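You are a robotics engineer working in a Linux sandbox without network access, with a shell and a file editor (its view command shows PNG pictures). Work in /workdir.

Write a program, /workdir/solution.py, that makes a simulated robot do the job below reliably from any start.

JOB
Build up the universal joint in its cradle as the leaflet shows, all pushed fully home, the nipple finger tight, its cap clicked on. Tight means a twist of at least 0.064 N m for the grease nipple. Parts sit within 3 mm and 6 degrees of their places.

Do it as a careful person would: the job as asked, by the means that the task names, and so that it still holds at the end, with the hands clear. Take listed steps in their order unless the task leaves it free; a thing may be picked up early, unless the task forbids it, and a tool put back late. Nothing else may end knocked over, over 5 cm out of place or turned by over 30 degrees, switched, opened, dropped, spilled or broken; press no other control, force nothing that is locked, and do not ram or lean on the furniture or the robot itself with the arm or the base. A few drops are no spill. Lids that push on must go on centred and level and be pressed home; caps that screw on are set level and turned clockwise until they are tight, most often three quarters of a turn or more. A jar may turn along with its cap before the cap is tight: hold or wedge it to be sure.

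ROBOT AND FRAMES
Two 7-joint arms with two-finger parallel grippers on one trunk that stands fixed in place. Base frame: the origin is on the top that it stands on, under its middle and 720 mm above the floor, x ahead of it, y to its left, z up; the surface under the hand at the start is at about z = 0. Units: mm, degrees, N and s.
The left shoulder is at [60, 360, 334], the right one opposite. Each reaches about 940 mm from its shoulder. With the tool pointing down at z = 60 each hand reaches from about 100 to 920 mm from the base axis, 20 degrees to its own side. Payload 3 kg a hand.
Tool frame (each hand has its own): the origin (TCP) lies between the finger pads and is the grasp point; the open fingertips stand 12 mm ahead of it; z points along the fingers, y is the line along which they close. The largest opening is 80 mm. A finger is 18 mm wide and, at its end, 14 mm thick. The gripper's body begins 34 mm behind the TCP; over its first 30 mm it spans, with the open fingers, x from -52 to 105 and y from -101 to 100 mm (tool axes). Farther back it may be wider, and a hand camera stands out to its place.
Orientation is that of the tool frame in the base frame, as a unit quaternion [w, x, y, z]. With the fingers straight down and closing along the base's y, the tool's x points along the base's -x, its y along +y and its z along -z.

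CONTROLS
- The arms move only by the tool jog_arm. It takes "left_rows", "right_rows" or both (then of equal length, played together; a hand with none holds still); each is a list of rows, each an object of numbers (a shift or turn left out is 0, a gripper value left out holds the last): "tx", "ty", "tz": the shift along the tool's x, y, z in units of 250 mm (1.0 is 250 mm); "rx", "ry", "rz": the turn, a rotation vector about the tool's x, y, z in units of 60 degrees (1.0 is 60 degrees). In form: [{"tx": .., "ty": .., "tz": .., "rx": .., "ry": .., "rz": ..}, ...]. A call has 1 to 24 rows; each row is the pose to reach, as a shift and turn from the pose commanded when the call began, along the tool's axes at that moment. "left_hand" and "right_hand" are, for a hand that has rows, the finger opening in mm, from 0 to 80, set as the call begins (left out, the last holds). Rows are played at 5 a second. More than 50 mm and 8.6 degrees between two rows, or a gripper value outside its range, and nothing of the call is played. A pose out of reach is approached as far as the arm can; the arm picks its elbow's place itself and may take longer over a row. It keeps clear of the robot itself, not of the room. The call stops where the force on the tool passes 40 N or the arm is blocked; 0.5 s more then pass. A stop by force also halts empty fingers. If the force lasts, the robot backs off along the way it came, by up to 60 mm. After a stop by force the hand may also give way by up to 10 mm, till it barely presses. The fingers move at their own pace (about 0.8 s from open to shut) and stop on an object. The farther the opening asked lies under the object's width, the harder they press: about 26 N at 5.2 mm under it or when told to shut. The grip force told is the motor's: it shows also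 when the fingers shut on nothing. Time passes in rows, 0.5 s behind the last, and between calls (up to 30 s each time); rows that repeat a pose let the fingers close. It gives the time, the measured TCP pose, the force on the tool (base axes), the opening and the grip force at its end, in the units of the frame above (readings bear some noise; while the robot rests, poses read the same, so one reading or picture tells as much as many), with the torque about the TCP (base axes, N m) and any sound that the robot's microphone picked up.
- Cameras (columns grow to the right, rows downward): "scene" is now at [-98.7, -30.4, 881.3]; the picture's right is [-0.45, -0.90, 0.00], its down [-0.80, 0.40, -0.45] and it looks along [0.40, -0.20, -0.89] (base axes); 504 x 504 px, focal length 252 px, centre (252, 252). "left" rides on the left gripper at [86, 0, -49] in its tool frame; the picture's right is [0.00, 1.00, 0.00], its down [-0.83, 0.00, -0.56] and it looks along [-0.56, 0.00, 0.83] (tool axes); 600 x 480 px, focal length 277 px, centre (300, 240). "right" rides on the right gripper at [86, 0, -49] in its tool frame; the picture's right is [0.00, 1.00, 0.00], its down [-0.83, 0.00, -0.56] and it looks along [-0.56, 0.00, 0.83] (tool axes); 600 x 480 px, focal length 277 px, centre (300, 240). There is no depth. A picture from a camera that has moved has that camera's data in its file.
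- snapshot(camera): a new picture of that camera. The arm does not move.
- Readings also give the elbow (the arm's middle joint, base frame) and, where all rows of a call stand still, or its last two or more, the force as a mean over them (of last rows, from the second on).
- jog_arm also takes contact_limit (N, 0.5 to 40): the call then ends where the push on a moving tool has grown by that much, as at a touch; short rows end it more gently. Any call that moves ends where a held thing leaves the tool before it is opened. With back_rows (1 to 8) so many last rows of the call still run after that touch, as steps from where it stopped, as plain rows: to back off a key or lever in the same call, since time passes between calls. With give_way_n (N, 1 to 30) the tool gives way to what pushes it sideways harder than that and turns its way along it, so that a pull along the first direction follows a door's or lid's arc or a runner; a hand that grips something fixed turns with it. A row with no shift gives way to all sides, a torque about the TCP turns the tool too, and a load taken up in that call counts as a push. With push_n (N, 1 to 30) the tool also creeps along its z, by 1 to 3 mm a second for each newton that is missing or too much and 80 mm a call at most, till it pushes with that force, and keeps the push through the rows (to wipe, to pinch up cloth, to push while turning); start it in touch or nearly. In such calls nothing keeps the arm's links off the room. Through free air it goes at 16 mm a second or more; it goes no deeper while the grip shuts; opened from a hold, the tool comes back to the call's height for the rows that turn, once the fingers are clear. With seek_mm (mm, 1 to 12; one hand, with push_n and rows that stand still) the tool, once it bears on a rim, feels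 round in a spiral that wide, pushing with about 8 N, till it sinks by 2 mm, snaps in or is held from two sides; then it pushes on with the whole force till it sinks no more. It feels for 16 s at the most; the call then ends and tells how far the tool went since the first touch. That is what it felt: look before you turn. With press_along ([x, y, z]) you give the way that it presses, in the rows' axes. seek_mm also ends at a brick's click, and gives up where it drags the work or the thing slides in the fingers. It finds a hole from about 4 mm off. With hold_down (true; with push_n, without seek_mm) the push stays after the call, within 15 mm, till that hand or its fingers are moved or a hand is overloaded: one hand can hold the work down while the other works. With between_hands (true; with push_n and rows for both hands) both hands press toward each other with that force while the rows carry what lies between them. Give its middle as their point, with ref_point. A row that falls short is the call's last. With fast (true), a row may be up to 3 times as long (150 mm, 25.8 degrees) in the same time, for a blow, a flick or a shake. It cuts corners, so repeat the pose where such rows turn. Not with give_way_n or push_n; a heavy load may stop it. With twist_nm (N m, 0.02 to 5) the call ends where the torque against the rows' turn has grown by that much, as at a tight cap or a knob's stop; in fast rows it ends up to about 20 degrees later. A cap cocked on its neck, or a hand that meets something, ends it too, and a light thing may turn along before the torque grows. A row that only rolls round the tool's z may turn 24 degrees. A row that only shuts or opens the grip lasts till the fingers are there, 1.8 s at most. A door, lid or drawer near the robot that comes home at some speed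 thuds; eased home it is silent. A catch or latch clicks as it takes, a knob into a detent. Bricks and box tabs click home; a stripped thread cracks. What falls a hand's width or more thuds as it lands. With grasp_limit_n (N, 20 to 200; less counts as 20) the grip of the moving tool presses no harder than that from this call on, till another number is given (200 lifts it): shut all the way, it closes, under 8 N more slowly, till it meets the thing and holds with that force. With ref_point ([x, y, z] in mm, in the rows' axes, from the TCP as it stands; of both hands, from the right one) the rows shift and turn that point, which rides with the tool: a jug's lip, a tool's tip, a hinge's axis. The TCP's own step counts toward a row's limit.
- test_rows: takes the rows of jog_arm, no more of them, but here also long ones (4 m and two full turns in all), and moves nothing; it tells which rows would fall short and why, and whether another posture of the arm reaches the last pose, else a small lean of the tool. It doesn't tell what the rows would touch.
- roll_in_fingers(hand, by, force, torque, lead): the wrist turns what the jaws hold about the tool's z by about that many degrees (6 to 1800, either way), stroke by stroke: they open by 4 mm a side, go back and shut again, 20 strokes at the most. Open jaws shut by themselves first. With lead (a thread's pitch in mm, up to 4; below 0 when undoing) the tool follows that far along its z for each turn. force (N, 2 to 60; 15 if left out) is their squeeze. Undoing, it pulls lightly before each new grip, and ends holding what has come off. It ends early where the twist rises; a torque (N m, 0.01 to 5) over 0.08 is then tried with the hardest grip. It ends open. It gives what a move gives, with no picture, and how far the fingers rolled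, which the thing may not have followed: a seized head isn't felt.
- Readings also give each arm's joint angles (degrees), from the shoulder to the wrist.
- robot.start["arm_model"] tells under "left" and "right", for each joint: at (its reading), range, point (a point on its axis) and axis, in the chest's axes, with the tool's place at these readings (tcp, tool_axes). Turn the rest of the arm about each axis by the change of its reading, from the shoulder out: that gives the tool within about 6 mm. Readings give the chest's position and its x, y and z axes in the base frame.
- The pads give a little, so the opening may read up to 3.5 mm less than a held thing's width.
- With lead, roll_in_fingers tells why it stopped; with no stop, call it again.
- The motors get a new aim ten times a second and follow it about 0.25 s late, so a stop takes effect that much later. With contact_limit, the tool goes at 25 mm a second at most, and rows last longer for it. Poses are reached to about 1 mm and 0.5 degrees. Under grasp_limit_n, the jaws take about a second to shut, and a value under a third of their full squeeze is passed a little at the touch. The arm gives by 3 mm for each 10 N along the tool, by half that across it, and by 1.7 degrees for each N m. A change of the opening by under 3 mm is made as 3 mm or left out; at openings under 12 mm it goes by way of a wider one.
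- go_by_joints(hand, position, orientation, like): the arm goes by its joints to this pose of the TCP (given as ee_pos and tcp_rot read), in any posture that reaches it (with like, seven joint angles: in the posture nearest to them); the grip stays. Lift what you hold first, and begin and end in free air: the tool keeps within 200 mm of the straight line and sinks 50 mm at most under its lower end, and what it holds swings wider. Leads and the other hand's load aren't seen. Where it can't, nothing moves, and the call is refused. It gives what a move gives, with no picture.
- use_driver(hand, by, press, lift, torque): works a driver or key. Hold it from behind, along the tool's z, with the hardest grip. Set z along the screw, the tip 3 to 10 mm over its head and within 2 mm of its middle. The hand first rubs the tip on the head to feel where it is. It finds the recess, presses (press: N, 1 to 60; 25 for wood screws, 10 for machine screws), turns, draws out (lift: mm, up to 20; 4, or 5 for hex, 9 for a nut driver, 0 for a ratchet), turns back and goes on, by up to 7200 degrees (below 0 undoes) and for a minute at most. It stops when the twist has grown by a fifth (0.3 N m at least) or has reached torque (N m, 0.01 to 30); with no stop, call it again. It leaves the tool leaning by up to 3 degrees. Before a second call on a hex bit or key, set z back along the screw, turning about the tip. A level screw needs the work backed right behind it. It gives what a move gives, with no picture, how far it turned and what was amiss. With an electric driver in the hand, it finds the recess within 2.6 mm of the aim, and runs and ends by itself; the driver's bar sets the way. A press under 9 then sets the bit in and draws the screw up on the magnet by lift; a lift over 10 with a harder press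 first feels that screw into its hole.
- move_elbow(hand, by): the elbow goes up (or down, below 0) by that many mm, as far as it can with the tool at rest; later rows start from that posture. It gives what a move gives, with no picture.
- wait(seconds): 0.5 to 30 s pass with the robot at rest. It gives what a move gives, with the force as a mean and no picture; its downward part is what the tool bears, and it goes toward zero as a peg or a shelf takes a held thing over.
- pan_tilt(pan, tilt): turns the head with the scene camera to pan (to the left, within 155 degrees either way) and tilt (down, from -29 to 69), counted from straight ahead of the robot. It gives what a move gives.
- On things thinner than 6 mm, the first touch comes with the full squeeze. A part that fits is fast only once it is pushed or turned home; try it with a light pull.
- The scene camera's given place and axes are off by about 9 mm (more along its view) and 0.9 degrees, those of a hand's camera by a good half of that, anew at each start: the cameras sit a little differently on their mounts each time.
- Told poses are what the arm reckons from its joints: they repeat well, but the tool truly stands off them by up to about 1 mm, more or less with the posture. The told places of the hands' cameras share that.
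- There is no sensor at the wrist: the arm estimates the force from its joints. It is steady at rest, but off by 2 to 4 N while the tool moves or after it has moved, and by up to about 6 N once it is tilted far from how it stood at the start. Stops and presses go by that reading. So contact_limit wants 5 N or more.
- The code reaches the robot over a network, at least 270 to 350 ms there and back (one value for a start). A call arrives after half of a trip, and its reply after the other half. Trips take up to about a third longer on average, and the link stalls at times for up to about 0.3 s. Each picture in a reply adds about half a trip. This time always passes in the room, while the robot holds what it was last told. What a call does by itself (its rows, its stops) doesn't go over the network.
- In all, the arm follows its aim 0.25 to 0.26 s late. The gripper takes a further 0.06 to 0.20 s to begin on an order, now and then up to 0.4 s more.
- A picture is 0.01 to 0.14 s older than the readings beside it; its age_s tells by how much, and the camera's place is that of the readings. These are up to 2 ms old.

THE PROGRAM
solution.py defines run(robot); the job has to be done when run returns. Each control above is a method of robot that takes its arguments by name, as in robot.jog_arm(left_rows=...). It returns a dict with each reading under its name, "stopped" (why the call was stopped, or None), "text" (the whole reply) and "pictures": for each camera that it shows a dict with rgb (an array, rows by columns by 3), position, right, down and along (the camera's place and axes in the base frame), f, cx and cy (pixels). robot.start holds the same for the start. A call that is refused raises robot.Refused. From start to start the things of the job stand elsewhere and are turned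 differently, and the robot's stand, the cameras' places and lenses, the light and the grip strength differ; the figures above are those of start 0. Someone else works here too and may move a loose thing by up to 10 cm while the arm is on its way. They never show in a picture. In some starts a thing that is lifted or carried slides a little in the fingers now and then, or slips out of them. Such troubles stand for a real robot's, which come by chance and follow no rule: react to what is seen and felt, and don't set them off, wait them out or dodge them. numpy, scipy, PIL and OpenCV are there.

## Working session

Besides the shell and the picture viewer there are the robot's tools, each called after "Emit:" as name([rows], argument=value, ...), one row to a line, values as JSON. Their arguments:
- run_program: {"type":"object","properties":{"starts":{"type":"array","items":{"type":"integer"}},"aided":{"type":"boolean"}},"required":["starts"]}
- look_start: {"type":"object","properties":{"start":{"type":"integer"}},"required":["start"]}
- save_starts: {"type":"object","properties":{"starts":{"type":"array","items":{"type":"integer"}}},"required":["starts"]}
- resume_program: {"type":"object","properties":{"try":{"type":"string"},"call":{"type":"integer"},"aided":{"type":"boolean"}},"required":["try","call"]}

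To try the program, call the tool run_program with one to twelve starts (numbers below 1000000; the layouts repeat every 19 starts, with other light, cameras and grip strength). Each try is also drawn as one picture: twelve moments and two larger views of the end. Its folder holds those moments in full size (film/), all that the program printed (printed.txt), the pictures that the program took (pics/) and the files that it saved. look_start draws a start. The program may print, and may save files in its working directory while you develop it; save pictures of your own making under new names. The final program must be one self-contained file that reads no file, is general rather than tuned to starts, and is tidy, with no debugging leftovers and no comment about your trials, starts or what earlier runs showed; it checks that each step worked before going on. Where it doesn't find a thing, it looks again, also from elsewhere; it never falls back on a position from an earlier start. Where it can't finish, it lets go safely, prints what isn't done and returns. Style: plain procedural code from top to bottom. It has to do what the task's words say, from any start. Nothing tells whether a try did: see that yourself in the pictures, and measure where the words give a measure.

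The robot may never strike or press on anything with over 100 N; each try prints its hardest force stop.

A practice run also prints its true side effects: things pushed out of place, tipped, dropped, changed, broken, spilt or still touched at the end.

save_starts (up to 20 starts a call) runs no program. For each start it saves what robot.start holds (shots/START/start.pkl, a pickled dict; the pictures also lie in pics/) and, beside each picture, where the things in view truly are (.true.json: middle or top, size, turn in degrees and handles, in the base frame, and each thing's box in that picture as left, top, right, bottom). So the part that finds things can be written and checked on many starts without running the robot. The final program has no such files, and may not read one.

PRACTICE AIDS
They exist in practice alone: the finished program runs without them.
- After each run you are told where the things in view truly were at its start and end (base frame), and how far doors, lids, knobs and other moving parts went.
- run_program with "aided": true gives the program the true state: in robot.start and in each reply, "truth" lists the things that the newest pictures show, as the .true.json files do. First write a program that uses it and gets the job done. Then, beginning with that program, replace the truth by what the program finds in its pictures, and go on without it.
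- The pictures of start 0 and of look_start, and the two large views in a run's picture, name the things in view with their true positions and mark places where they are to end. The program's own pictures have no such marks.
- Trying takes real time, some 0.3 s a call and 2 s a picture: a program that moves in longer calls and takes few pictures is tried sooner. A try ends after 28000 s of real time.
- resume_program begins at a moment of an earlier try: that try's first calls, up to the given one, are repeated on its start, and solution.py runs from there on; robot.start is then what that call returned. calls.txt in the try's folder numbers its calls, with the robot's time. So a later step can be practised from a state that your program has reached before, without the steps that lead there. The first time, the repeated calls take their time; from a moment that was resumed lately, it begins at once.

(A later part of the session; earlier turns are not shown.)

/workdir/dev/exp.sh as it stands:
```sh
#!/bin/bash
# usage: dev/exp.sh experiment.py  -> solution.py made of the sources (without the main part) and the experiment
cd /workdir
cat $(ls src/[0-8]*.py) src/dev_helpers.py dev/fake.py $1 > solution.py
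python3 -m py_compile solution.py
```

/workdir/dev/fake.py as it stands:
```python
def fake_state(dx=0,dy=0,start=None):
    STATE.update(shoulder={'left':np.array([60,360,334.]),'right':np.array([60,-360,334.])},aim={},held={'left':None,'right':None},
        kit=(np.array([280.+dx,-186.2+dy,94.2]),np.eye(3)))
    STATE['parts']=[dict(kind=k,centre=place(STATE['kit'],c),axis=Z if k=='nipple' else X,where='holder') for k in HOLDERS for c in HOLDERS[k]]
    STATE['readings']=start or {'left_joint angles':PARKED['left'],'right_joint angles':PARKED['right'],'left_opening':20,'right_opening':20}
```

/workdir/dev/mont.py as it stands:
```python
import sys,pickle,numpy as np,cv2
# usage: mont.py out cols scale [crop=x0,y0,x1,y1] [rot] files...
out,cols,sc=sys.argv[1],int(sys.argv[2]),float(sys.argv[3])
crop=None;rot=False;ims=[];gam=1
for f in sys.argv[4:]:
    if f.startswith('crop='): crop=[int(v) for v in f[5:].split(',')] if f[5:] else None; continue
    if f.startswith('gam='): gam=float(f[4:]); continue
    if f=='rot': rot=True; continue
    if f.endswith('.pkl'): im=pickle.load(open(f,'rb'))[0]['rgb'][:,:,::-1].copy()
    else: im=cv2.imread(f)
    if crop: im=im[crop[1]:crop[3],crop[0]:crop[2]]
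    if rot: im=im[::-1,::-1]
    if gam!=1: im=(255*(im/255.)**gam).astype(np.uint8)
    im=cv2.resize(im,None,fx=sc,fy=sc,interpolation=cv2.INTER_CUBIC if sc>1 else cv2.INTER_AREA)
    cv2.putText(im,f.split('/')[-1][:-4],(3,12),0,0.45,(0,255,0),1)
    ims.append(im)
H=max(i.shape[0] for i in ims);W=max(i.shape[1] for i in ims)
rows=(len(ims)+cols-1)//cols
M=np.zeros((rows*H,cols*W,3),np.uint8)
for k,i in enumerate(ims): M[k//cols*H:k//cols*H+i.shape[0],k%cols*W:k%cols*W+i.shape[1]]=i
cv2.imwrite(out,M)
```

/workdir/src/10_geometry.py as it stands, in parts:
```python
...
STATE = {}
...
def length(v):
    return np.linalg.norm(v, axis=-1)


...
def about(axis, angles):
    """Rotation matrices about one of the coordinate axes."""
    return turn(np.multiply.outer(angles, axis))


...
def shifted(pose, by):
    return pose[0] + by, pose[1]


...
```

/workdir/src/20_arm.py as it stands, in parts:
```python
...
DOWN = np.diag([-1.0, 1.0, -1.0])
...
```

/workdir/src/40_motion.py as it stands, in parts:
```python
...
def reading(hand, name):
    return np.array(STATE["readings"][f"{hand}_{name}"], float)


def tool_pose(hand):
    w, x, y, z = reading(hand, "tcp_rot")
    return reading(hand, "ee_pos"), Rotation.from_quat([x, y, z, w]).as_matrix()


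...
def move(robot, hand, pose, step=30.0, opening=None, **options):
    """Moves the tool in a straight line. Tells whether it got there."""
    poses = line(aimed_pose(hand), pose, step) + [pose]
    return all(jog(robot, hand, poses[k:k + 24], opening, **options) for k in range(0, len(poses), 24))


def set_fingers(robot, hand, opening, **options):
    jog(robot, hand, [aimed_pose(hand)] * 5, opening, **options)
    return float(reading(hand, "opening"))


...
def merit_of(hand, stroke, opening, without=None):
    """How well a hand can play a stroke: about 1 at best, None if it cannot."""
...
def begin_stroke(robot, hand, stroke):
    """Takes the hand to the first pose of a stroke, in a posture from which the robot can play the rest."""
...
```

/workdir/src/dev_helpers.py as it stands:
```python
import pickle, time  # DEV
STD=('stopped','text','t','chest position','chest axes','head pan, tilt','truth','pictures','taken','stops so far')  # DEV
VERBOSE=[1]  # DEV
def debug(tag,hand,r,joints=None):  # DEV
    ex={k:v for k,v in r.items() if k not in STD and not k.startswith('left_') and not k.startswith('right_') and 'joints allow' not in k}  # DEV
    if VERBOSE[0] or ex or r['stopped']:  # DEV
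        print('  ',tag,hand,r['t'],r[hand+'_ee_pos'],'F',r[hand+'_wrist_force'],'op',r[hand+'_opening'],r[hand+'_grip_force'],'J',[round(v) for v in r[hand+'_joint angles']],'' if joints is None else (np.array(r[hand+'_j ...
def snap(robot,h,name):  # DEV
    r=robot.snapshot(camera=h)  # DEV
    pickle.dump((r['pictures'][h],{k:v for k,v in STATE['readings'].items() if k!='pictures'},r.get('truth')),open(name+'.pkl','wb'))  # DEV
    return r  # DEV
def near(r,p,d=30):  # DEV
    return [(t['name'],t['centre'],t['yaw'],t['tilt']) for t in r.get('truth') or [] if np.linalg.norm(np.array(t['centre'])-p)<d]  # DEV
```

Emit:
resume_program(try="006_start0", call=75, aided=true)

```text
start 0: the program ran to its end; ended at 192 s after 51 calls; force stops 0; side effects: none; picture: runs/011_start0/film.png
truly, at the start (base frame, mm): dust ring middle [205.0, -37.0, 33.0], turned -90.0 degrees; rubber seal middle [205.0, 43.0, 33.0], turned -90.0 degrees; needle cup middle [215.0, -335.0, 34.0], turned -90.0 degrees; dust ring middle [263.0, -37.0, 33.0], turned -90.0 degrees; rubber seal middle [263.0, 43.0, 33.0], turned -90.0 degrees; dust ring middle [321.0, -37.0, 33.0], turned -90.0 degrees; rubber seal middle [321.0, 43.0, 33.0], turned -90.0 degrees; needle cup middle [300.0, -335.0, 34.0], turned -90.0 degrees; dust ring middle [379.0, -37.0, 33.0], turned -90.0 degrees; rubber seal middle [379.0, 43.0, 33.0], turned -90.0 degrees; needle cup middle [300.0, -415.0, 34.0], turned -90.0 degrees; grease nipple middle [385.0, -336.0, 33.0], turned -90.0 degrees; dust cap middle [422.0, -434.0, 22.0], turned 57.0 degrees; leaflet middle [773.0, 29.0, 133.0], turned -94.0 degrees; pebble middle [605.0, 34.0, 4.0], turned -71.0 degrees; pebble middle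 [600.0, -27.0, 5.0], turned 53.0 degrees
truly, at the end (base frame, mm): dust ring middle [247.0, -186.0, 94.0], turned -90.0 degrees; rubber seal middle [242.0, -186.0, 94.0], turned -90.0 degrees; needle cup middle [215.0, -335.0, 34.0], turned -90.0 degrees; dust ring middle [263.0, -38.0, 33.0], turned -90.0 degrees; rubber seal middle [263.0, 41.0, 33.0], turned -90.0 degrees; dust ring middle [321.0, -38.0, 33.0], turned -90.0 degrees; rubber seal middle [321.0, 42.0, 33.0], turned -90.0 degrees; needle cup middle [300.0, -335.0, 34.0], turned -90.0 degrees; dust ring middle [379.0, -38.0, 33.0], turned -90.0 degrees; rubber seal middle [379.0, 42.0, 33.0], turned -90.0 degrees; needle cup middle [225.0, -186.0, 94.0], turned 90.0 degrees; grease nipple middle [385.0, -336.0, 33.0], turned -90.0 degrees; dust cap middle [422.0, -434.0, 22.0], turned 57.0 degrees; lorry joint cross middle [281.0, -186.0, 94.0], turned -90.0 degrees; joint board middle [300.0, -186.0, 50.0], turned -90.0 degrees; wing nut middle [300.0, 341.0, 157.0], turned -90.0 degrees
0, 188.7] F [0.7, 2.0, -1.8] op 37.4 25.5 J [-36, -5, 65, 160, -72, -23, -18] [7, 1, -7, 0, 0, 1, -1]  
   goq right 159.0 [214.8, -85.0, 149.2] F [0.4, 1.7, -0.9] op 37.4 25.9 J [-35, -8, 72, 159, -116, -26, 4] [0, 0, 0, 0, 0, 0, 1]  
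   goq right 161.0 [196.4, -186.8, 133.4] F [1.8, 1.4, -0.9] op 37.4 25.9 J [-30, -11, 73, 159, -155, -27, 20] [-1, -1, 0, 0, 2, 0, -3]  
   jog right 163.5 [195.3, -185.6, 98.2] F [1.4, 1.7, -0.7] op 37.4 25.8 J [-64, -11, 105, 160, -148, -21, 12]   
[]
   jog right 166.0 [201.7, -185.4, 98.4] F [1.3, 1.3, -0.8] op 37.4 26.5 J [-66, -12, 106, 159, -147, -21, 10]   
      s 78 []
   jog right 167.7 [204.3, -185.9, 98.6] F [0.8, 1.9, -0.7] op 37.4 26.0 J [-67, -12, 106, 159, -147, -21, 9]   
      s 75 []
   jog right 169.3 [207.5, -185.8, 98.2] F [1.1, 1.2, -0.8] op 37.4 25.9 J [-68, -12, 107, 158, -146, -21, 8]   
      s 72 []
   jog right 171.4 [211.7, -185.4, 98.1] F [0.8, 0.7, -1.0] op 37.4 26.2 J [-70, -12, 108, 158, -146, -22, 6]   
      s 68 []
   jog right 173.1 [215.6, -186.0, 97.7] F [1.0, 0.6, -1.0] op 37.4 25.6 J [-71, -13, 109, 158, -145, -22, 5]   
      s 64 []
   jog right 174.7 [219.6, -186.3, 98.1] F [0.7, 1.3, -2.2] op 37.4 25.9 J [-72, -13, 109, 157, -145, -22, 4]   
      s 60 []
   jog right 176.7 [221.5, -186.0, 98.1] F [1.2, 0.7, -1.2] op 37.4 25.9 J [-73, -14, 110, 157, -144, -22, 3]   
      s 58 []
   jog right 178.1 [223.4, -185.5, 98.3] F [1.4, 0.6, -2.1] op 37.4 25.7 J [-74, -14, 110, 157, -144, -22, 3]   
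      s 56 []
   jog right 179.8 [224.3, -186.1, 97.9] F [1.4, 1.1, -1.0] op 37.4 25.9 J [-74, -14, 110, 157, -144, -22, 2]   
      s 55 []
   jog right 181.1 [225.2, -185.7, 98.1] F [-0.9, 0.2, -2.2] op 37.4 26.1 J [-74, -14, 110, 156, -144, -23, 2]   
      s 54 []
   jog right 182.8 [225.3, -185.9, 98.0] F [-2.9, 1.4, 0.3] op 37.4 26.5 J [-74, -14, 110, 157, -144, -23, 2]   
      s 53 []
   jog right 184.1 [225.4, -185.8, 97.9] F [-7.1, 0.9, 0.6] op 37.4 25.6 J [-75, -14, 110, 156, -144, -23, 2]   
      s 52 []
   jog right 185.8 [225.5, -185.9, 97.8] F [-9.7, 1.9, 0.9] op 37.4 25.9 J [-75, -14, 110, 156, -144, -23, 2]   
      s 51 []
   jog right 187.0 [225.7, -185.9, 97.8] F [-12.9, 0.5, 0.9] op 37.4 26.3 J [-75, -14, 111, 156, -143, -23, 1]   
      s 50 []
   jog right 190.0 [225.7, -185.5, 97.7] F [1.2, 0.0, -0.2] op 50.4 0.0 J [-76, -14, 111, 156, -143, -23, 1]   
   jog right 191.4 [217.3, -185.7, 132.4] F [-0.5, 1.2, 0.2] op 50.4 0.0 J [-44, -13, 82, 157, -151, -28, 12]   
[]
```

```bash
cd /workdir; head -40 runs/011_start0/printed.txt | cut -c1-220; python3 dev/mont.py m1.png 4 1.5 gam=0.7 crop=155,130,455,480 runs/011_start0/cup_{above,at,grip,high,pre,s72,s56,after}.pkl
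```

```text
   jog left 116.9 [199.7, -185.5, 170.0] F [1.2, -2.2, -1.2] op 25.5 0.1 J [55, 17, 21, 124, -9, 41, 82]   
   goq left 119.4 [435.5, -32.6, 259.2] F [-0.3, -1.2, -1.2] op 25.5 0.0 J [36, 4, 11, 124, -6, 52, 51] [3, 0, -3, 0, 0, 0, 0]  
   goq left 121.1 [540.2, 206.1, 349.8] F [0.1, -3.6, -0.9] op 25.5 0.1 J [12, -8, 6, 125, -3, 63, 21] [1, 0, -1, 0, 0, 0, 0]  
   goq left 123.7 [502.7, 438.5, 432.5] F [0.4, -1.2, -1.4] op 25.5 0.2 J [-10, -20, 0, 125, 0, 75, -10] [0, 0, 0, 0, 0, 0, 0]  
True
{'kind': 'cup', 'centre': array([ 300. , -415.2,   34.2]), 'axis': array([1., 0., 0.]), 'where': 'holder'}
   goq right 126.4 [515.8, -668.1, 378.6] F [0.8, 3.7, -0.4] op 80.1 0.0 J [-38, -10, 0, 129, 30, 46, -31] [3, 0, -3, 0, 0, 0, 0]  
   goq right 128.2 [617.2, -515.8, 381.2] F [-0.4, 5.0, 1.0] op 80.1 0.0 J [-38, -10, 22, 133, 64, 26, -64] [4, 0, -3, 0, 0, -1, 0]  
   goq right 130.1 [612.9, -378.6, 333.0] F [1.2, 3.2, 0.5] op 80.1 0.1 J [-40, -10, 45, 137, 100, 8, -98] [2, 0, -2, 0, 1, -1, -1]  
   goq right 132.5 [484.2, -446.9, 175.0] F [-0.3, 2.3, -1.0] op 80.1 0.1 J [-44, 1, 44, 147, 120, -6, -122] [8, -1, -7, 1, -4, 0, 5]  
   goq right 134.2 [300.7, -414.8, 93.4] F [1.0, 0.9, 0.9] op 80.1 0.0 J [-63, 13, 59, 155, 148, -22, -154] [-3, 1, 3, 0, -2, 0, 2]  
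   jog right 136.8 [300.8, -414.9, 93.2] F [1.1, 1.0, 0.8] op 50.0 0.0 J [-63, 14, 59, 154, 148, -22, -154]   
   jog right 140.5 [299.6, -415.6, 37.6] F [2.0, 0.9, 0.7] op 50.0 0.1 J [-30, 18, 31, 158, 126, -11, -126]   
   jog right 143.3 [299.9, -415.0, 37.9] F [1.9, 1.4, 0.7] op 37.4 25.8 J [-29, 18, 30, 158, 126, -12, -126]   
[]
   jog right 145.6 [299.9, -415.0, 92.9] F [1.9, 1.7, -1.2] op 37.4 26.3 J [-64, 14, 61, 155, 145, -22, -151]   
   goq right 148.0 [392.7, -472.8, 126.1] F [-0.8, 2.6, -1.1] op 37.4 26.2 J [-59, 8, 62, 157, 101, -22, -119] [2, 0, -2, 0, 0, 0, 0]  
   goq right 150.9 [499.4, -418.6, 180.5] F [0.0, 1.8, -2.1] op 37.4 26.1 J [-59, 4, 67, 160, 56, -22, -87] [0, 0, 0, 0, -1, 0, 1]  
   goq right 152.9 [530.1, -277.7, 211.0] F [0.8, 2.4, -1.1] op 37.4 25.8 J [-57, -2, 71, 162, 10, -22, -55] [0, -1, 0, 0, -2, 0, 2]  
   goq right 154.9 [468.3, -115.9, 216.0] F [2.2, 3.4, -1.5] op 37.4 26.7 J [-42, -3, 64, 161, -29, -23, -38] [8, 1, -8, 0, 1, 0, -1]  
   goq right 157.0 [331.2, -42.0, 188.7] F [0.7, 2.0, -1.8] op 37.4 25.5 J [-36, -5, 65, 160, -72, -23, -18] [7, 1, -7, 0, 0, 1, -1]  
   goq right 159.0 [214.8, -85.0, 149.2] F [0.4, 1.7, -0.9] op 37.4 25.9 J [-35, -8, 72, 159, -116, -26, 4] [0, 0, 0, 0, 0, 0, 1]  
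   goq right 161.0 [196.4, -186.8, 133.4] F [1.8, 1.4, -0.9] op 37.4 25.9 J [-30, -11, 73, 159, -155, -27, 20] [-1, -1, 0, 0, 2, 0, -3]  
   jog right 163.5 [195.3, -185.6, 98.2] F [1.4, 1.7, -0.7] op 37.4 25.8 J [-64, -11, 105, 160, -148, -21, 12]   
[]
   jog right 166.0 [201.7, -185.4, 98.4] F [1.3, 1.3, -0.8] op 37.4 26.5 J [-66, -12, 106, 159, -147, -21, 10]   
      s 78 []
   jog right 167.7 [204.3, -185.9, 98.6] F [0.8, 1.9, -0.7] op 37.4 26.0 J [-67, -12, 106, 159, -147, -21, 9]   
      s 75 []
   jog right 169.3 [207.5, -185.8, 98.2] F [1.1, 1.2, -0.8] op 37.4 25.9 J [-68, -12, 107, 158, -146, -21, 8]   
      s 72 []
   jog right 171.4 [211.7, -185.4, 98.1] F [0.8, 0.7, -1.0] op 37.4 26.2 J [-70, -12, 108, 158, -146, -22, 6]   
      s 68 []
   jog right 173.1 [215.6, -186.0, 97.7] F [1.0, 0.6, -1.0] op 37.4 25.6 J [-71, -13, 109, 158, -145, -22, 5]   
      s 64 []
   jog right 174.7 [219.6, -186.3, 98.1] F [0.7, 1.3, -2.2] op 37.4 25.9 J [-72, -13, 109, 157, -145, -22, 4]   
      s 60 []
   jog right 176.7 [221.5, -186.0, 98.1] F [1.2, 0.7, -1.2] op 37.4 25.9 J [-73, -14, 110, 157, -144, -22, 3]   
      s 58 []
   jog right 178.1 [223.4, -185.5, 98.3] F [1.4, 0.6, -2.1] op 37.4 25.7 J [-74, -14, 110, 157, -144, -22, 3]   
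```

View /workdir/m1.png

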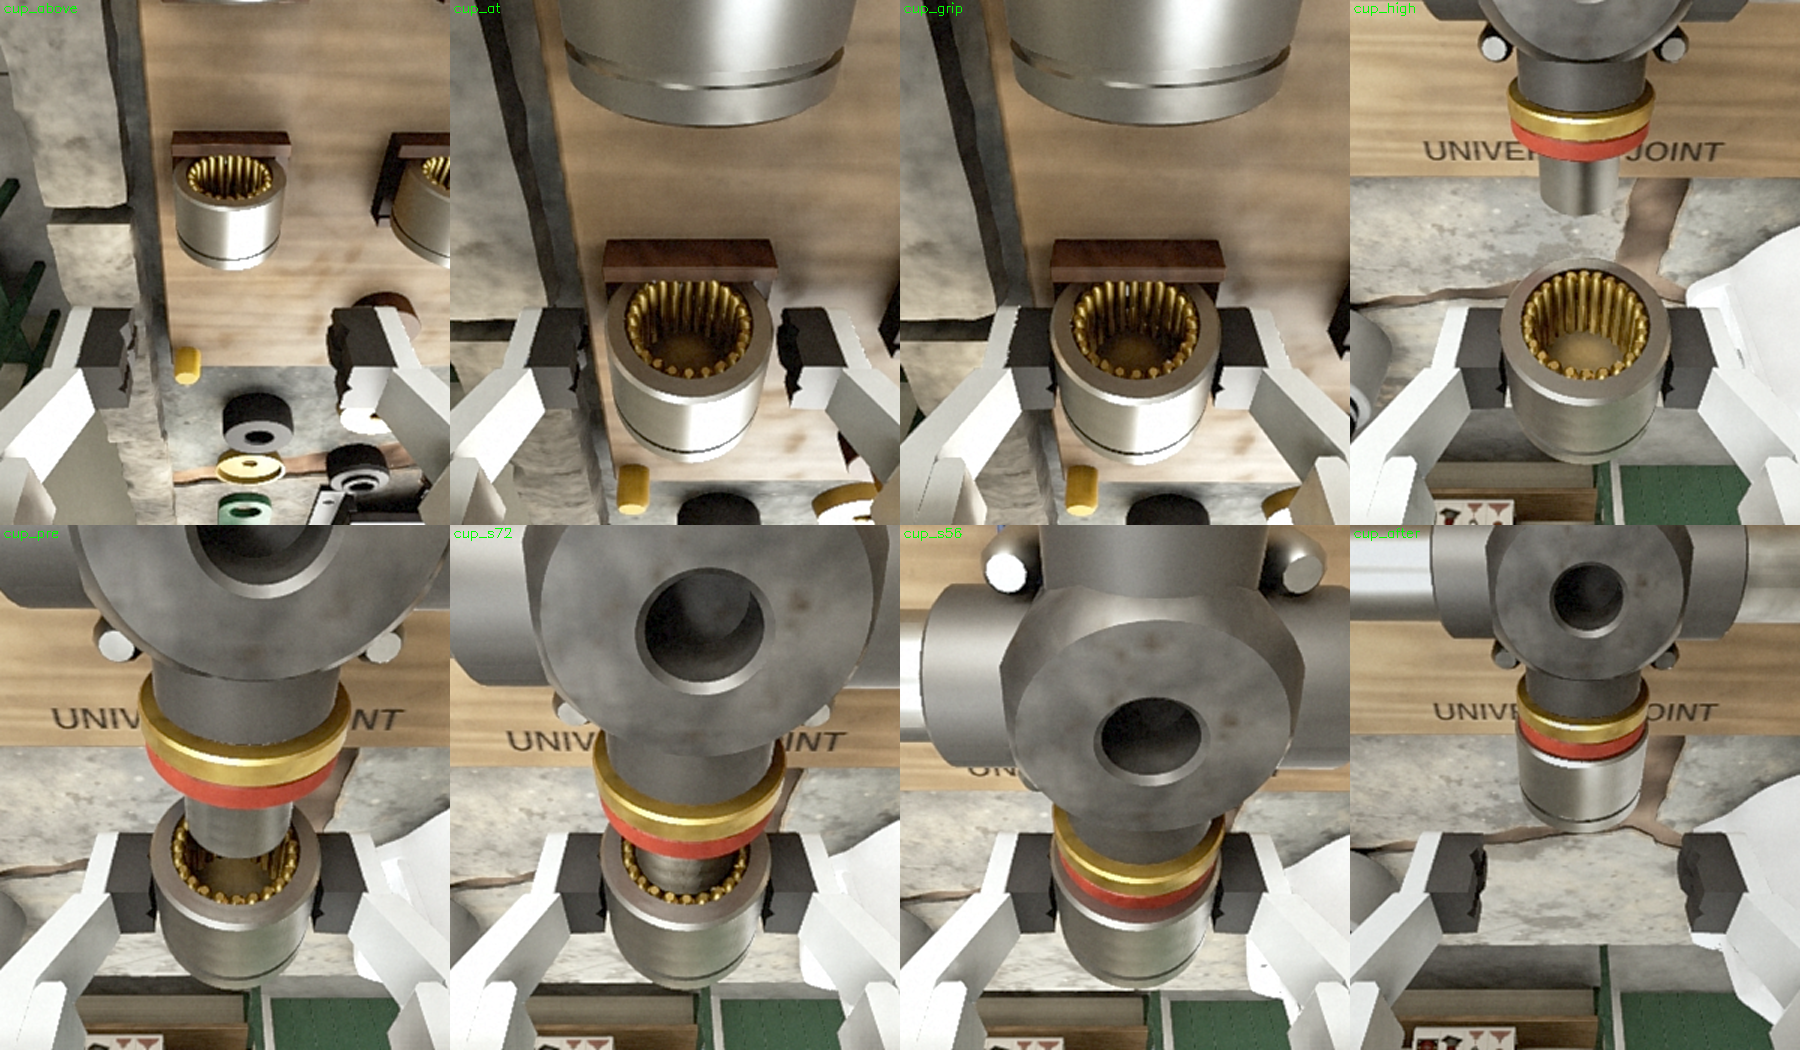

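View /workdir/runs/011_start0/film.png

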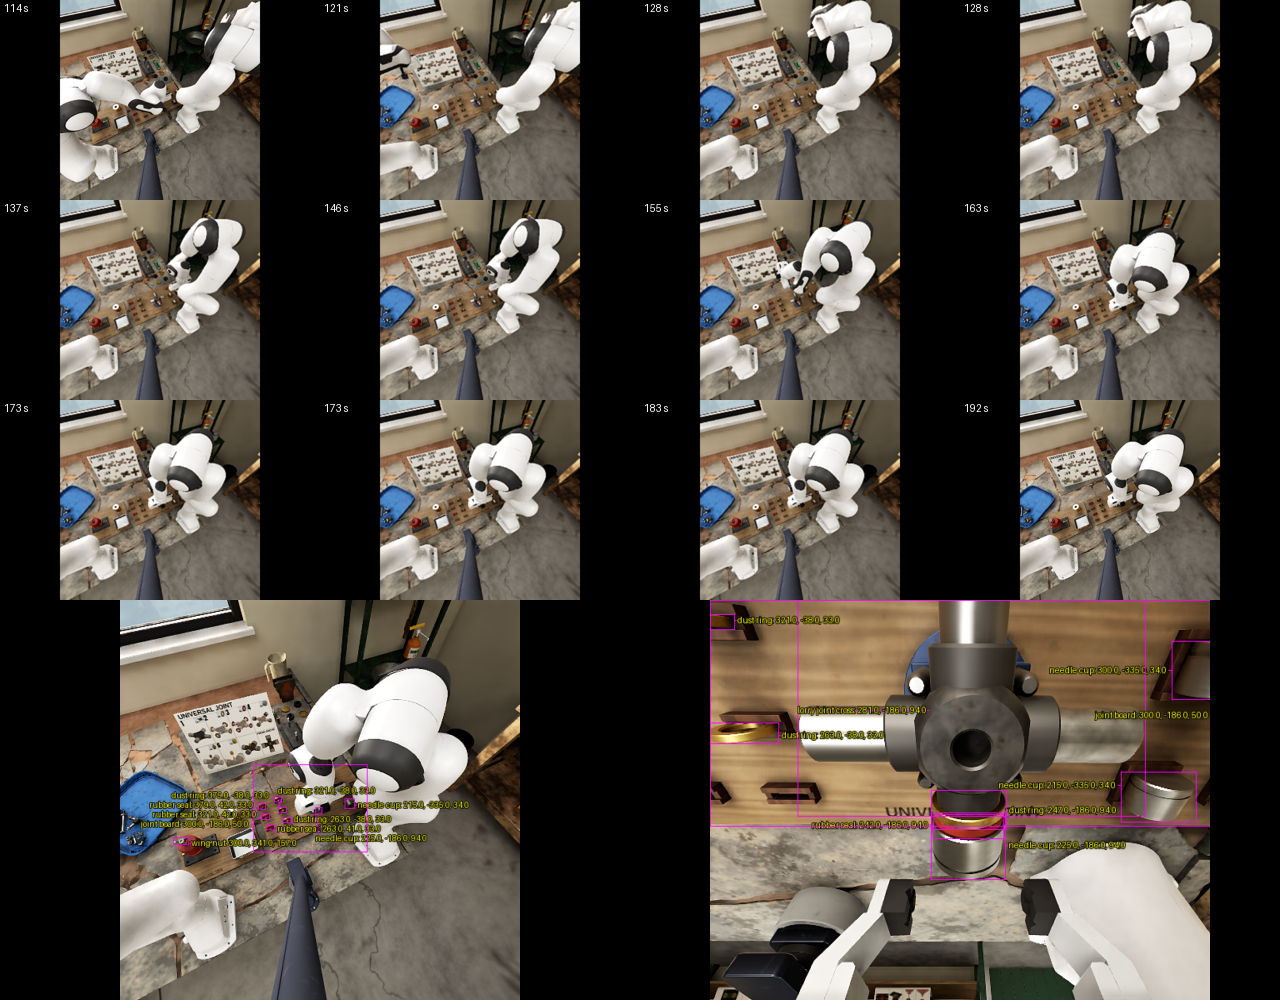

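```bash
cd /workdir; tail -3 runs/011_start0/calls.txt; cat > dev/e1.py <<'E'
def run(robot):
    fake_state(start=robot.start); C=STATE['kit'][0]+[.5,0,0]; VERBOSE[0]=0
    STATE['parts']=[p for p in STATE['parts'] if length(p['centre']-[300,-415,34])>5]
    h='left'; part=STATE['parts'][-1]; print(part)
    R=about(Z,-90)@DOWN; P=(part['centre']+Z*8.5,R)
    st=[shifted(P,Z*55),P]; print(merit_of(h,st,30,part))
    assert begin_stroke(robot,h,st); VERBOSE[0]=1
    set_fingers(robot,h,30); snap(robot,h,'nip_above')
    assert move(robot,h,P,step=15,contact_limit=8); snap(robot,h,'nip_at')
    set_fingers(robot,h,0); r=snap(robot,h,'nip_grip'); print(r.keys(),near(r,P[0],19)); part['where']='hand'; STATE['held'][h]=part
    move(robot,h,st[0],step=15); snap(robot,h,'nip_lift')
    at=lambda z:(C+Z*(17+21.5+z),R)
    st=[at(40),at(-8)]
    assert begin_stroke(robot,h,st)
    snap(robot,h,'nip_high'); move(robot,h,at(3),step=15); snap(robot,h,'nip_pre')
    for z in (1,0,-1,-2,-3,-4,-5,-6,-7,-8):
        move(robot,h,at(z),step=1.5)
        if reading(h,'wrist_force')[2]>4: break
    snap(robot,h,'nip_in')
    for k in range(4):
        r=robot.roll_in_fingers(hand=h,by=720,force=15,torque=0.08,lead=1.0); STATE['readings']=r; STATE['aim'][h]=None; debug('roll',h,r); print(r['text']); snap(robot,h,f'nip_r{k}')
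    move(robot,h,shifted(tool_pose(h),Z*40)); snap(robot,h,'nip_after')
E
dev/exp.sh dev/e1.py
```

```text
124 190.0 s jog_arm
125 191.4 s jog_arm
126 191.7 s snapshot
```

Emit:
resume_program(try="011_start0", call=125, aided=true)

```text
start 0: the program ran to its end; ended at 352 s after 40 calls; force stops 0; side effects: none; picture: runs/012_start0/film.png
truly, at the start (base frame, mm): dust ring middle [205.0, -37.0, 33.0], turned -90.0 degrees; rubber seal middle [205.0, 43.0, 33.0], turned -90.0 degrees; needle cup middle [215.0, -335.0, 34.0], turned -90.0 degrees; dust ring middle [263.0, -37.0, 33.0], turned -90.0 degrees; rubber seal middle [263.0, 43.0, 33.0], turned -90.0 degrees; dust ring middle [321.0, -37.0, 33.0], turned -90.0 degrees; rubber seal middle [321.0, 43.0, 33.0], turned -90.0 degrees; needle cup middle [300.0, -335.0, 34.0], turned -90.0 degrees; dust ring middle [379.0, -37.0, 33.0], turned -90.0 degrees; rubber seal middle [379.0, 43.0, 33.0], turned -90.0 degrees; needle cup middle [300.0, -415.0, 34.0], turned -90.0 degrees; grease nipple middle [385.0, -336.0, 33.0], turned -90.0 degrees; dust cap middle [422.0, -434.0, 22.0], turned 57.0 degrees; leaflet middle [773.0, 29.0, 133.0], turned -94.0 degrees; pebble middle [605.0, 34.0, 4.0], turned -71.0 degrees; pebble middle [600.0, -27.0, 5.0], turned 53.0 degrees
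truly, at the end (base frame, mm): dust ring middle [247.0, -185.0, 94.0], turned -91.0 degrees; rubber seal middle [241.0, -185.0, 94.0], turned -91.0 degrees; needle cup middle [215.0, -335.0, 34.0], turned -90.0 degrees; dust ring middle [263.0, -38.0, 33.0], turned -90.0 degrees; rubber seal middle [263.0, 41.0, 33.0], turned -90.0 degrees; needle cup middle [215.0, -415.0, 34.0], turned -90.0 degrees; dust ring middle [321.0, -38.0, 33.0], turned -90.0 degrees; rubber seal middle [321.0, 42.0, 33.0], turned -90.0 degrees; needle cup middle [300.0, -335.0, 34.0], turned -90.0 degrees; dust ring middle [379.0, -38.0, 33.0], turned -90.0 degrees; rubber seal middle [379.0, 42.0, 33.0], turned -90.0 degrees; needle cup middle [225.0, -185.0, 94.0], turned 89.0 degrees; grease nipple middle [280.0, -186.0, 117.0], turned 89.0 degrees; dust cap middle [422.0, -434.0, 22.0], turned 57.0 degrees; lorry joint cross middle [280.0, -186.0, 94.0], turned -91.0 degrees; joint board middle [300.0, -186.0, 50.0], turned -90.0 degrees
ion: [-0.1, -0.0, 333.9]
chest axes: [[1.0, 0.0, 0.0], [0.0, 1.0, 0.0], [0.0, 0.0, 1.0]]
head pan, tilt: [-26.4, 63.4]
fingers rolled: 512.0
strokes: 5
stopped: the twist at the wrist rose to the torque asked for
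   roll left 337.5 [280.5, -186.3, 126.8] F [0.1, -1.4, -0.5] op 24.1 0.0 J [24, 34, 46, 117, -36, 44, -120]  {'fingers rolled': 2.0, 'strokes': 2} the twist at the wrist rose to the torque asked for
t: 337.5
left_ee_pos: [280.5, -186.3, 126.8]
left_tcp_rot: [-0.005, 0.961, -0.275, 0.006]
left_wrist_force: [0.1, -1.4, -0.5]
left_mean force: [-0.1, -1.37, -0.56]
left_moment: [0.27, -0.17, -0.04]
left_opening: 24.1
left_grip_force: 0.0
left_joint angles: [23.9, 33.7, 45.7, 117.0, -36.2, 44.1, -119.9]
left_elbow: [240.1, 216.1, 564.8]
right_ee_pos: [288.0, -299.2, 645.8]
right_tcp_rot: [0.0, -0.13, 0.992, 0.001]
right_wrist_force: [0.8, 0.7, 0.6]
right_mean force: [0.74, 0.73, 0.54]
right_moment: [-0.26, 0.15, -0.13]
right_opening: 50.4
right_grip_force: 0.0
right_joint angles: [14.5, -45.0, 0.1, 110.0, 0.2, 115.0, -0.2]
right_elbow: [-100.0, -401.0, 616.1]
chest position: [-0.1, -0.0, 333.9]
chest axes: [[1.0, 0.0, 0.0], [0.0, 1.0, 0.0], [0.0, 0.0, 1.0]]
head pan, tilt: [-26.4, 63.4]
fingers rolled: 2.0
strokes: 2
stopped: the twist at the wrist rose to the torque asked for
   roll left 349.1 [280.6, -186.4, 126.8] F [0.7, -2.0, -0.1] op 24.1 0.0 J [24, 34, 46, 117, -36, 44, -121]  {'fingers rolled': 1.0, 'strokes': 2} the twist at the wrist rose to the torque asked for
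t: 349.1
left_ee_pos: [280.6, -186.4, 126.8]
left_tcp_rot: [-0.004, 0.959, -0.285, 0.005]
left_wrist_force: [0.7, -2.0, -0.1]
left_mean force: [0.69, -1.85, -0.01]
left_moment: [0.37, 0.03, 0.02]
left_opening: 24.1
left_grip_force: 0.0
left_joint angles: [23.5, 33.8, 46.0, 117.0, -36.3, 44.1, -121.0]
left_elbow: [240.9, 216.0, 564.9]
right_ee_pos: [288.0, -299.2, 645.8]
right_tcp_rot: [0.0, -0.13, 0.992, 0.001]
right_wrist_force: [0.7, 0.7, 0.5]
right_mean force: [0.73, 0.67, 0.57]
right_moment: [-0.26, 0.15, -0.13]
right_opening: 50.4
right_grip_force: 0.0
right_joint angles: [14.5, -45.0, 0.1, 110.0, 0.2, 115.0, -0.2]
right_elbow: [-100.0, -401.0, 616.1]
chest position: [-0.1, -0.0, 333.9]
chest axes: [[1.0, 0.0, 0.0], [0.0, 1.0, 0.0], [0.0, 0.0, 1.0]]
head pan, tilt: [-26.4, 63.4]
fingers rolled: 1.0
strokes: 2
stopped: the twist at the wrist rose to the torque asked for
   jog left 351.0 [280.8, -186.5, 166.8] F [1.1, -1.8, -1.3] op 24.1 0.0 J [20, 30, 50, 117, -32, 48, -124]
```

```bash
cd /workdir; cat runs/012_start0/printed.txt | cut -c1-400; python3 dev/mont.py m1.png 4 2 gam=0.7 crop=195,220,415,480 runs/012_start0/nip_{above,at,grip,lift,high,pre,in,r0,r1,r2,r3,after}.pkl
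```

```text
{'kind': 'nipple', 'centre': array([ 385. , -336.2,   33.2]), 'axis': array([0., 0., 1.]), 'where': 'holder'}
0.9379683360039623
   jog left 216.2 [385.0, -335.7, 96.6] F [0.9, -2.0, -0.4] op 30.4 0.1 J [63, 57, 4, 65, -3, 58, -24]   
   jog left 220.0 [386.5, -337.6, 42.3] F [1.2, -2.6, 0.0] op 30.4 0.0 J [63, 64, 4, 61, -4, 55, -24]   
   jog left 222.9 [386.4, -337.8, 42.1] F [0.5, -2.2, -0.3] op 14.3 25.9 J [63, 64, 4, 61, -4, 55, -24]   
dict_keys(['stopped', 'text', 'taken', 'truth', 'pictures']) []
   jog left 225.2 [386.7, -337.7, 96.9] F [0.3, -2.8, -1.2] op 14.3 26.2 J [62, 58, 4, 64, -4, 59, -24]   
   goq left 227.8 [478.0, -294.4, 412.1] F [-0.7, -1.0, -0.3] op 14.3 25.6 J [54, 23, 5, 87, -5, 37, -27] [-2, 0, 2, 0, -2, 0, 1]  
   goq left 229.7 [279.9, -185.6, 172.7] F [0.9, -1.8, -1.3] op 14.3 26.1 J [63, 19, 6, 119, -3, 43, -20] [-4, 0, 4, 0, -2, 0, 1]  
   jog left 232.2 [280.7, -186.5, 135.8] F [0.3, -1.0, -0.2] op 14.3 25.8 J [65, 23, 3, 119, -2, 38, -20]   
   jog left 234.1 [280.8, -186.6, 133.2] F [0.6, 0.0, -0.7] op 14.3 25.8 J [65, 23, 3, 119, -2, 38, -20]   
   jog left 235.3 [280.7, -186.7, 132.4] F [0.8, -2.8, 0.8] op 14.3 26.4 J [65, 23, 3, 119, -2, 38, -20]   
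   jog left 236.6 [280.8, -187.0, 131.1] F [2.1, -3.1, -2.1] op 14.3 26.1 J [65, 24, 3, 119, -2, 38, -20]   
   jog left 237.8 [280.9, -187.1, 131.0] F [1.9, -2.2, 0.0] op 14.3 25.8 J [65, 24, 3, 119, -2, 38, -20]   
   jog left 239.1 [280.9, -187.1, 131.0] F [1.5, -0.7, 2.8] op 14.3 26.4 J [65, 24, 3, 119, -2, 38, -20]   
   jog left 240.3 [280.9, -187.1, 131.0] F [0.9, 0.3, 5.2] op 14.3 26.1 J [65, 24, 3, 119, -2, 38, -20]   
   roll left 280.6 [280.9, -186.6, 129.3] F [-0.2, -1.8, -0.8] op 24.1 0.0 J [18, 37, 52, 116, -42, 47, -175]  {'fingers rolled': 720.0, 'strokes': 5} 
t: 280.6
left_ee_pos: [280.9, -186.6, 129.3]
left_tcp_rot: [0.004, -0.704, 0.71, -0.002]
left_wrist_force: [-0.2, -1.8, -0.8]
left_mean force: [0.07, -1.36, -1.18]
left_moment: [0.27, -0.18, -0.2]
left_opening: 24.1
left_grip_force: 0.0
left_joint angles: [18.4, 37.1, 51.9, 116.4, -41.5, 46.7, -175.4]
left_elbow: [259.0, 225.1, 555.1]
right_ee_pos: [288.0, -299.2, 645.8]
right_tcp_rot: [0.0, -0.13, 0.992, 0.001]
right_wrist_force: [1.1, 0.8, 0.4]
right_mean force: [1.14, 0.75, 0.4]
right_moment: [-0.3, 0.19, -0.11]
right_opening: 50.4
right_grip_force: 0.0
right_joint angles: [14.5, -45.0, 0.1, 110.0, 0.2, 115.0, -0.2]
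right_elbow: [-100.0, -401.0, 616.1]
chest position: [-0.1, -0.0, 333.9]
chest axes: [[1.0, 0.0, 0.0], [0.0, 1.0, 0.0], [0.0, 0.0, 1.0]]
head pan, tilt: [-26.4, 63.4]
fingers rolled: 720.0
strokes: 5
   roll left 325.5 [280.4, -186.4, 127.0] F [0.1, -0.8, -1.6] op 24.1 0.1 J [24, 33, 45, 117, -36, 44, -117]  {'fingers rolled': 512.0, 'strokes': 5} the twist at the wrist rose to the torque asked for
t: 325.5
left_ee_pos: [280.4, -186.4, 127.0]
left_tcp_rot: [-0.005, 0.969, -0.247, 0.006]
left_wrist_force: [0.1, -0.8, -1.6]
left_mean force: [-0.12, -0.72, -1.68]
left_moment: [0.21, -0.03, 0.01]
left_opening: 24.1
left_grip_force: 0.1
left_joint angles: [24.4, 33.4, 45.2, 117.0, -35.6, 44.0, -116.9]
left_elbow: [238.0, 215.0, 565.9]
right_ee_pos: [288.0, -299.2, 645.8]
right_tcp_rot: [0.0, -0.13, 0.992, 0.001]
right_wrist_force: [0.7, 0.9, 0.5]
right_mean force: [0.7, 0.84, 0.48]
right_moment: [-0.28, 0.14, -0.12]
right_opening: 50.4
right_grip_force: 0.1
right_joint angles: [14.5, -45.0, 0.1, 110.0, 0.2, 115.0, -0.2]
right_elbow: [-100.0, -401.0, 616.1]
chest position: [-0.1, -0.0, 333.9]
chest axes: [[1.0, 0.0, 0.0], [0.0, 1.0, 0.0], [0.0, 0.0, 1.0]]
head pan, tilt: [-26.4, 63.4]
fingers rolled: 512.0
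strokes: 5
stopped: the twist at the wrist rose to the torque asked for
   roll left 337.5 [280.5, -186.3, 126.8] F [0.1, -1.4, -0.5] op 24.1 0.0 J [24, 34, 46, 117, -36, 44, -120]  {'fingers rolled': 2.0, 'strokes': 2} the twist at the wrist rose to the torque asked for
t: 337.5
left_ee_pos: [280.5, -186.3, 126.8]
left_tcp_rot: [-0.005, 0.961, -0.275, 0.006]
left_wrist_force: [0.1, -1.4, -0.5]
left_mean force: [-0.1, -1.37, -0.56]
left_moment: [0.27, -0.17, -0.04]
left_opening: 24.1
left_grip_force: 0.0
left_joint angles: [23.9, 33.7, 45.7, 117.0, -36.2, 44.1, -119.9]
left_elbow: [240.1, 216.1, 564.8]
right_ee_pos: [288.0, -299.2, 645.8]
right_tcp_rot: [0.0, -0.13, 0.992, 0.001]
right_wrist_force: [0.8, 0.7, 0.6]
right_mean force: [0.74, 0.73, 0.54]
right_moment: [-0.26, 0.15, -0.13]
right_opening: 50.4
right_grip_force: 0.0
right_joint angles: [14.5, -45.0, 0.1, 110.0, 0.2, 115.0, -0.2]
right_elbow: [-100.0, -401.0, 616.1]
chest position: [-0.1, -0.0, 333.9]
chest axes: [[1.0, 0.0, 0.0], [0.0, 1.0, 0.0], [0.0, 0.0, 1.0]]
head pan, tilt: [-26.4, 63.4]
fingers rolled: 2.0
strokes: 2
stopped: the twist at the wrist rose to the torque asked for
   roll left 349.1 [280.6, -186.4, 126.8] F [0.7, -2.0, -0.1] op 24.1 0.0 J [24, 34, 46, 117, -36, 44, -121]  {'fingers rolled': 1.0, 'strokes': 2} the twist at the wrist rose to the torque asked for
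t: 349.1
left_ee_pos: [280.6, -186.4, 126.8]
left_tcp_rot: [-0.004, 0.959, -0.285, 0.005]
left_wrist_force: [0.7, -2.0, -0.1]
left_mean force: [0.69, -1.85, -0.01]
left_moment: [0.37, 0.03, 0.02]
left_opening: 24.1
left_grip_force: 0.0
left_joint angles: [23.5, 33.8, 46.0, 117.0, -36.3, 44.1, -121.0]
left_elbow: [240.9, 216.0, 564.9]
right_ee_pos: [288.0, -299.2, 645.8]
right_tcp_rot: [0.0, -0.13, 0.992, 0.001]
right_wrist_force: [0.7, 0.7, 0.5]
right_mean force: [0.73, 0.67, 0.57]
right_moment: [-0.26, 0.15, -0.13]
right_opening: 50.4
right_grip_force: 0.0
right_joint angles: [14.5, -45.0, 0.1, 110.0, 0.2, 115.0, -0.2]
right_elbow: [-100.0, -401.0, 616.1]
chest position: [-0.1, -0.0, 333.9]
chest axes: [[1.0, 0.0, 0.0], [0.0, 1.0, 0.0], [0.0, 0.0, 1.0]]
head pan, tilt: [-26.4, 63.4]
fingers rolled: 1.0
strokes: 2
stopped: the twist at the wrist rose to the torque asked for
   jog left 351.0 [280.8, -186.5, 166.8] F [1.1, -1.8, -1.3] op 24.1 0.0 J [20, 30, 50, 117, -32, 48, -124]   
```

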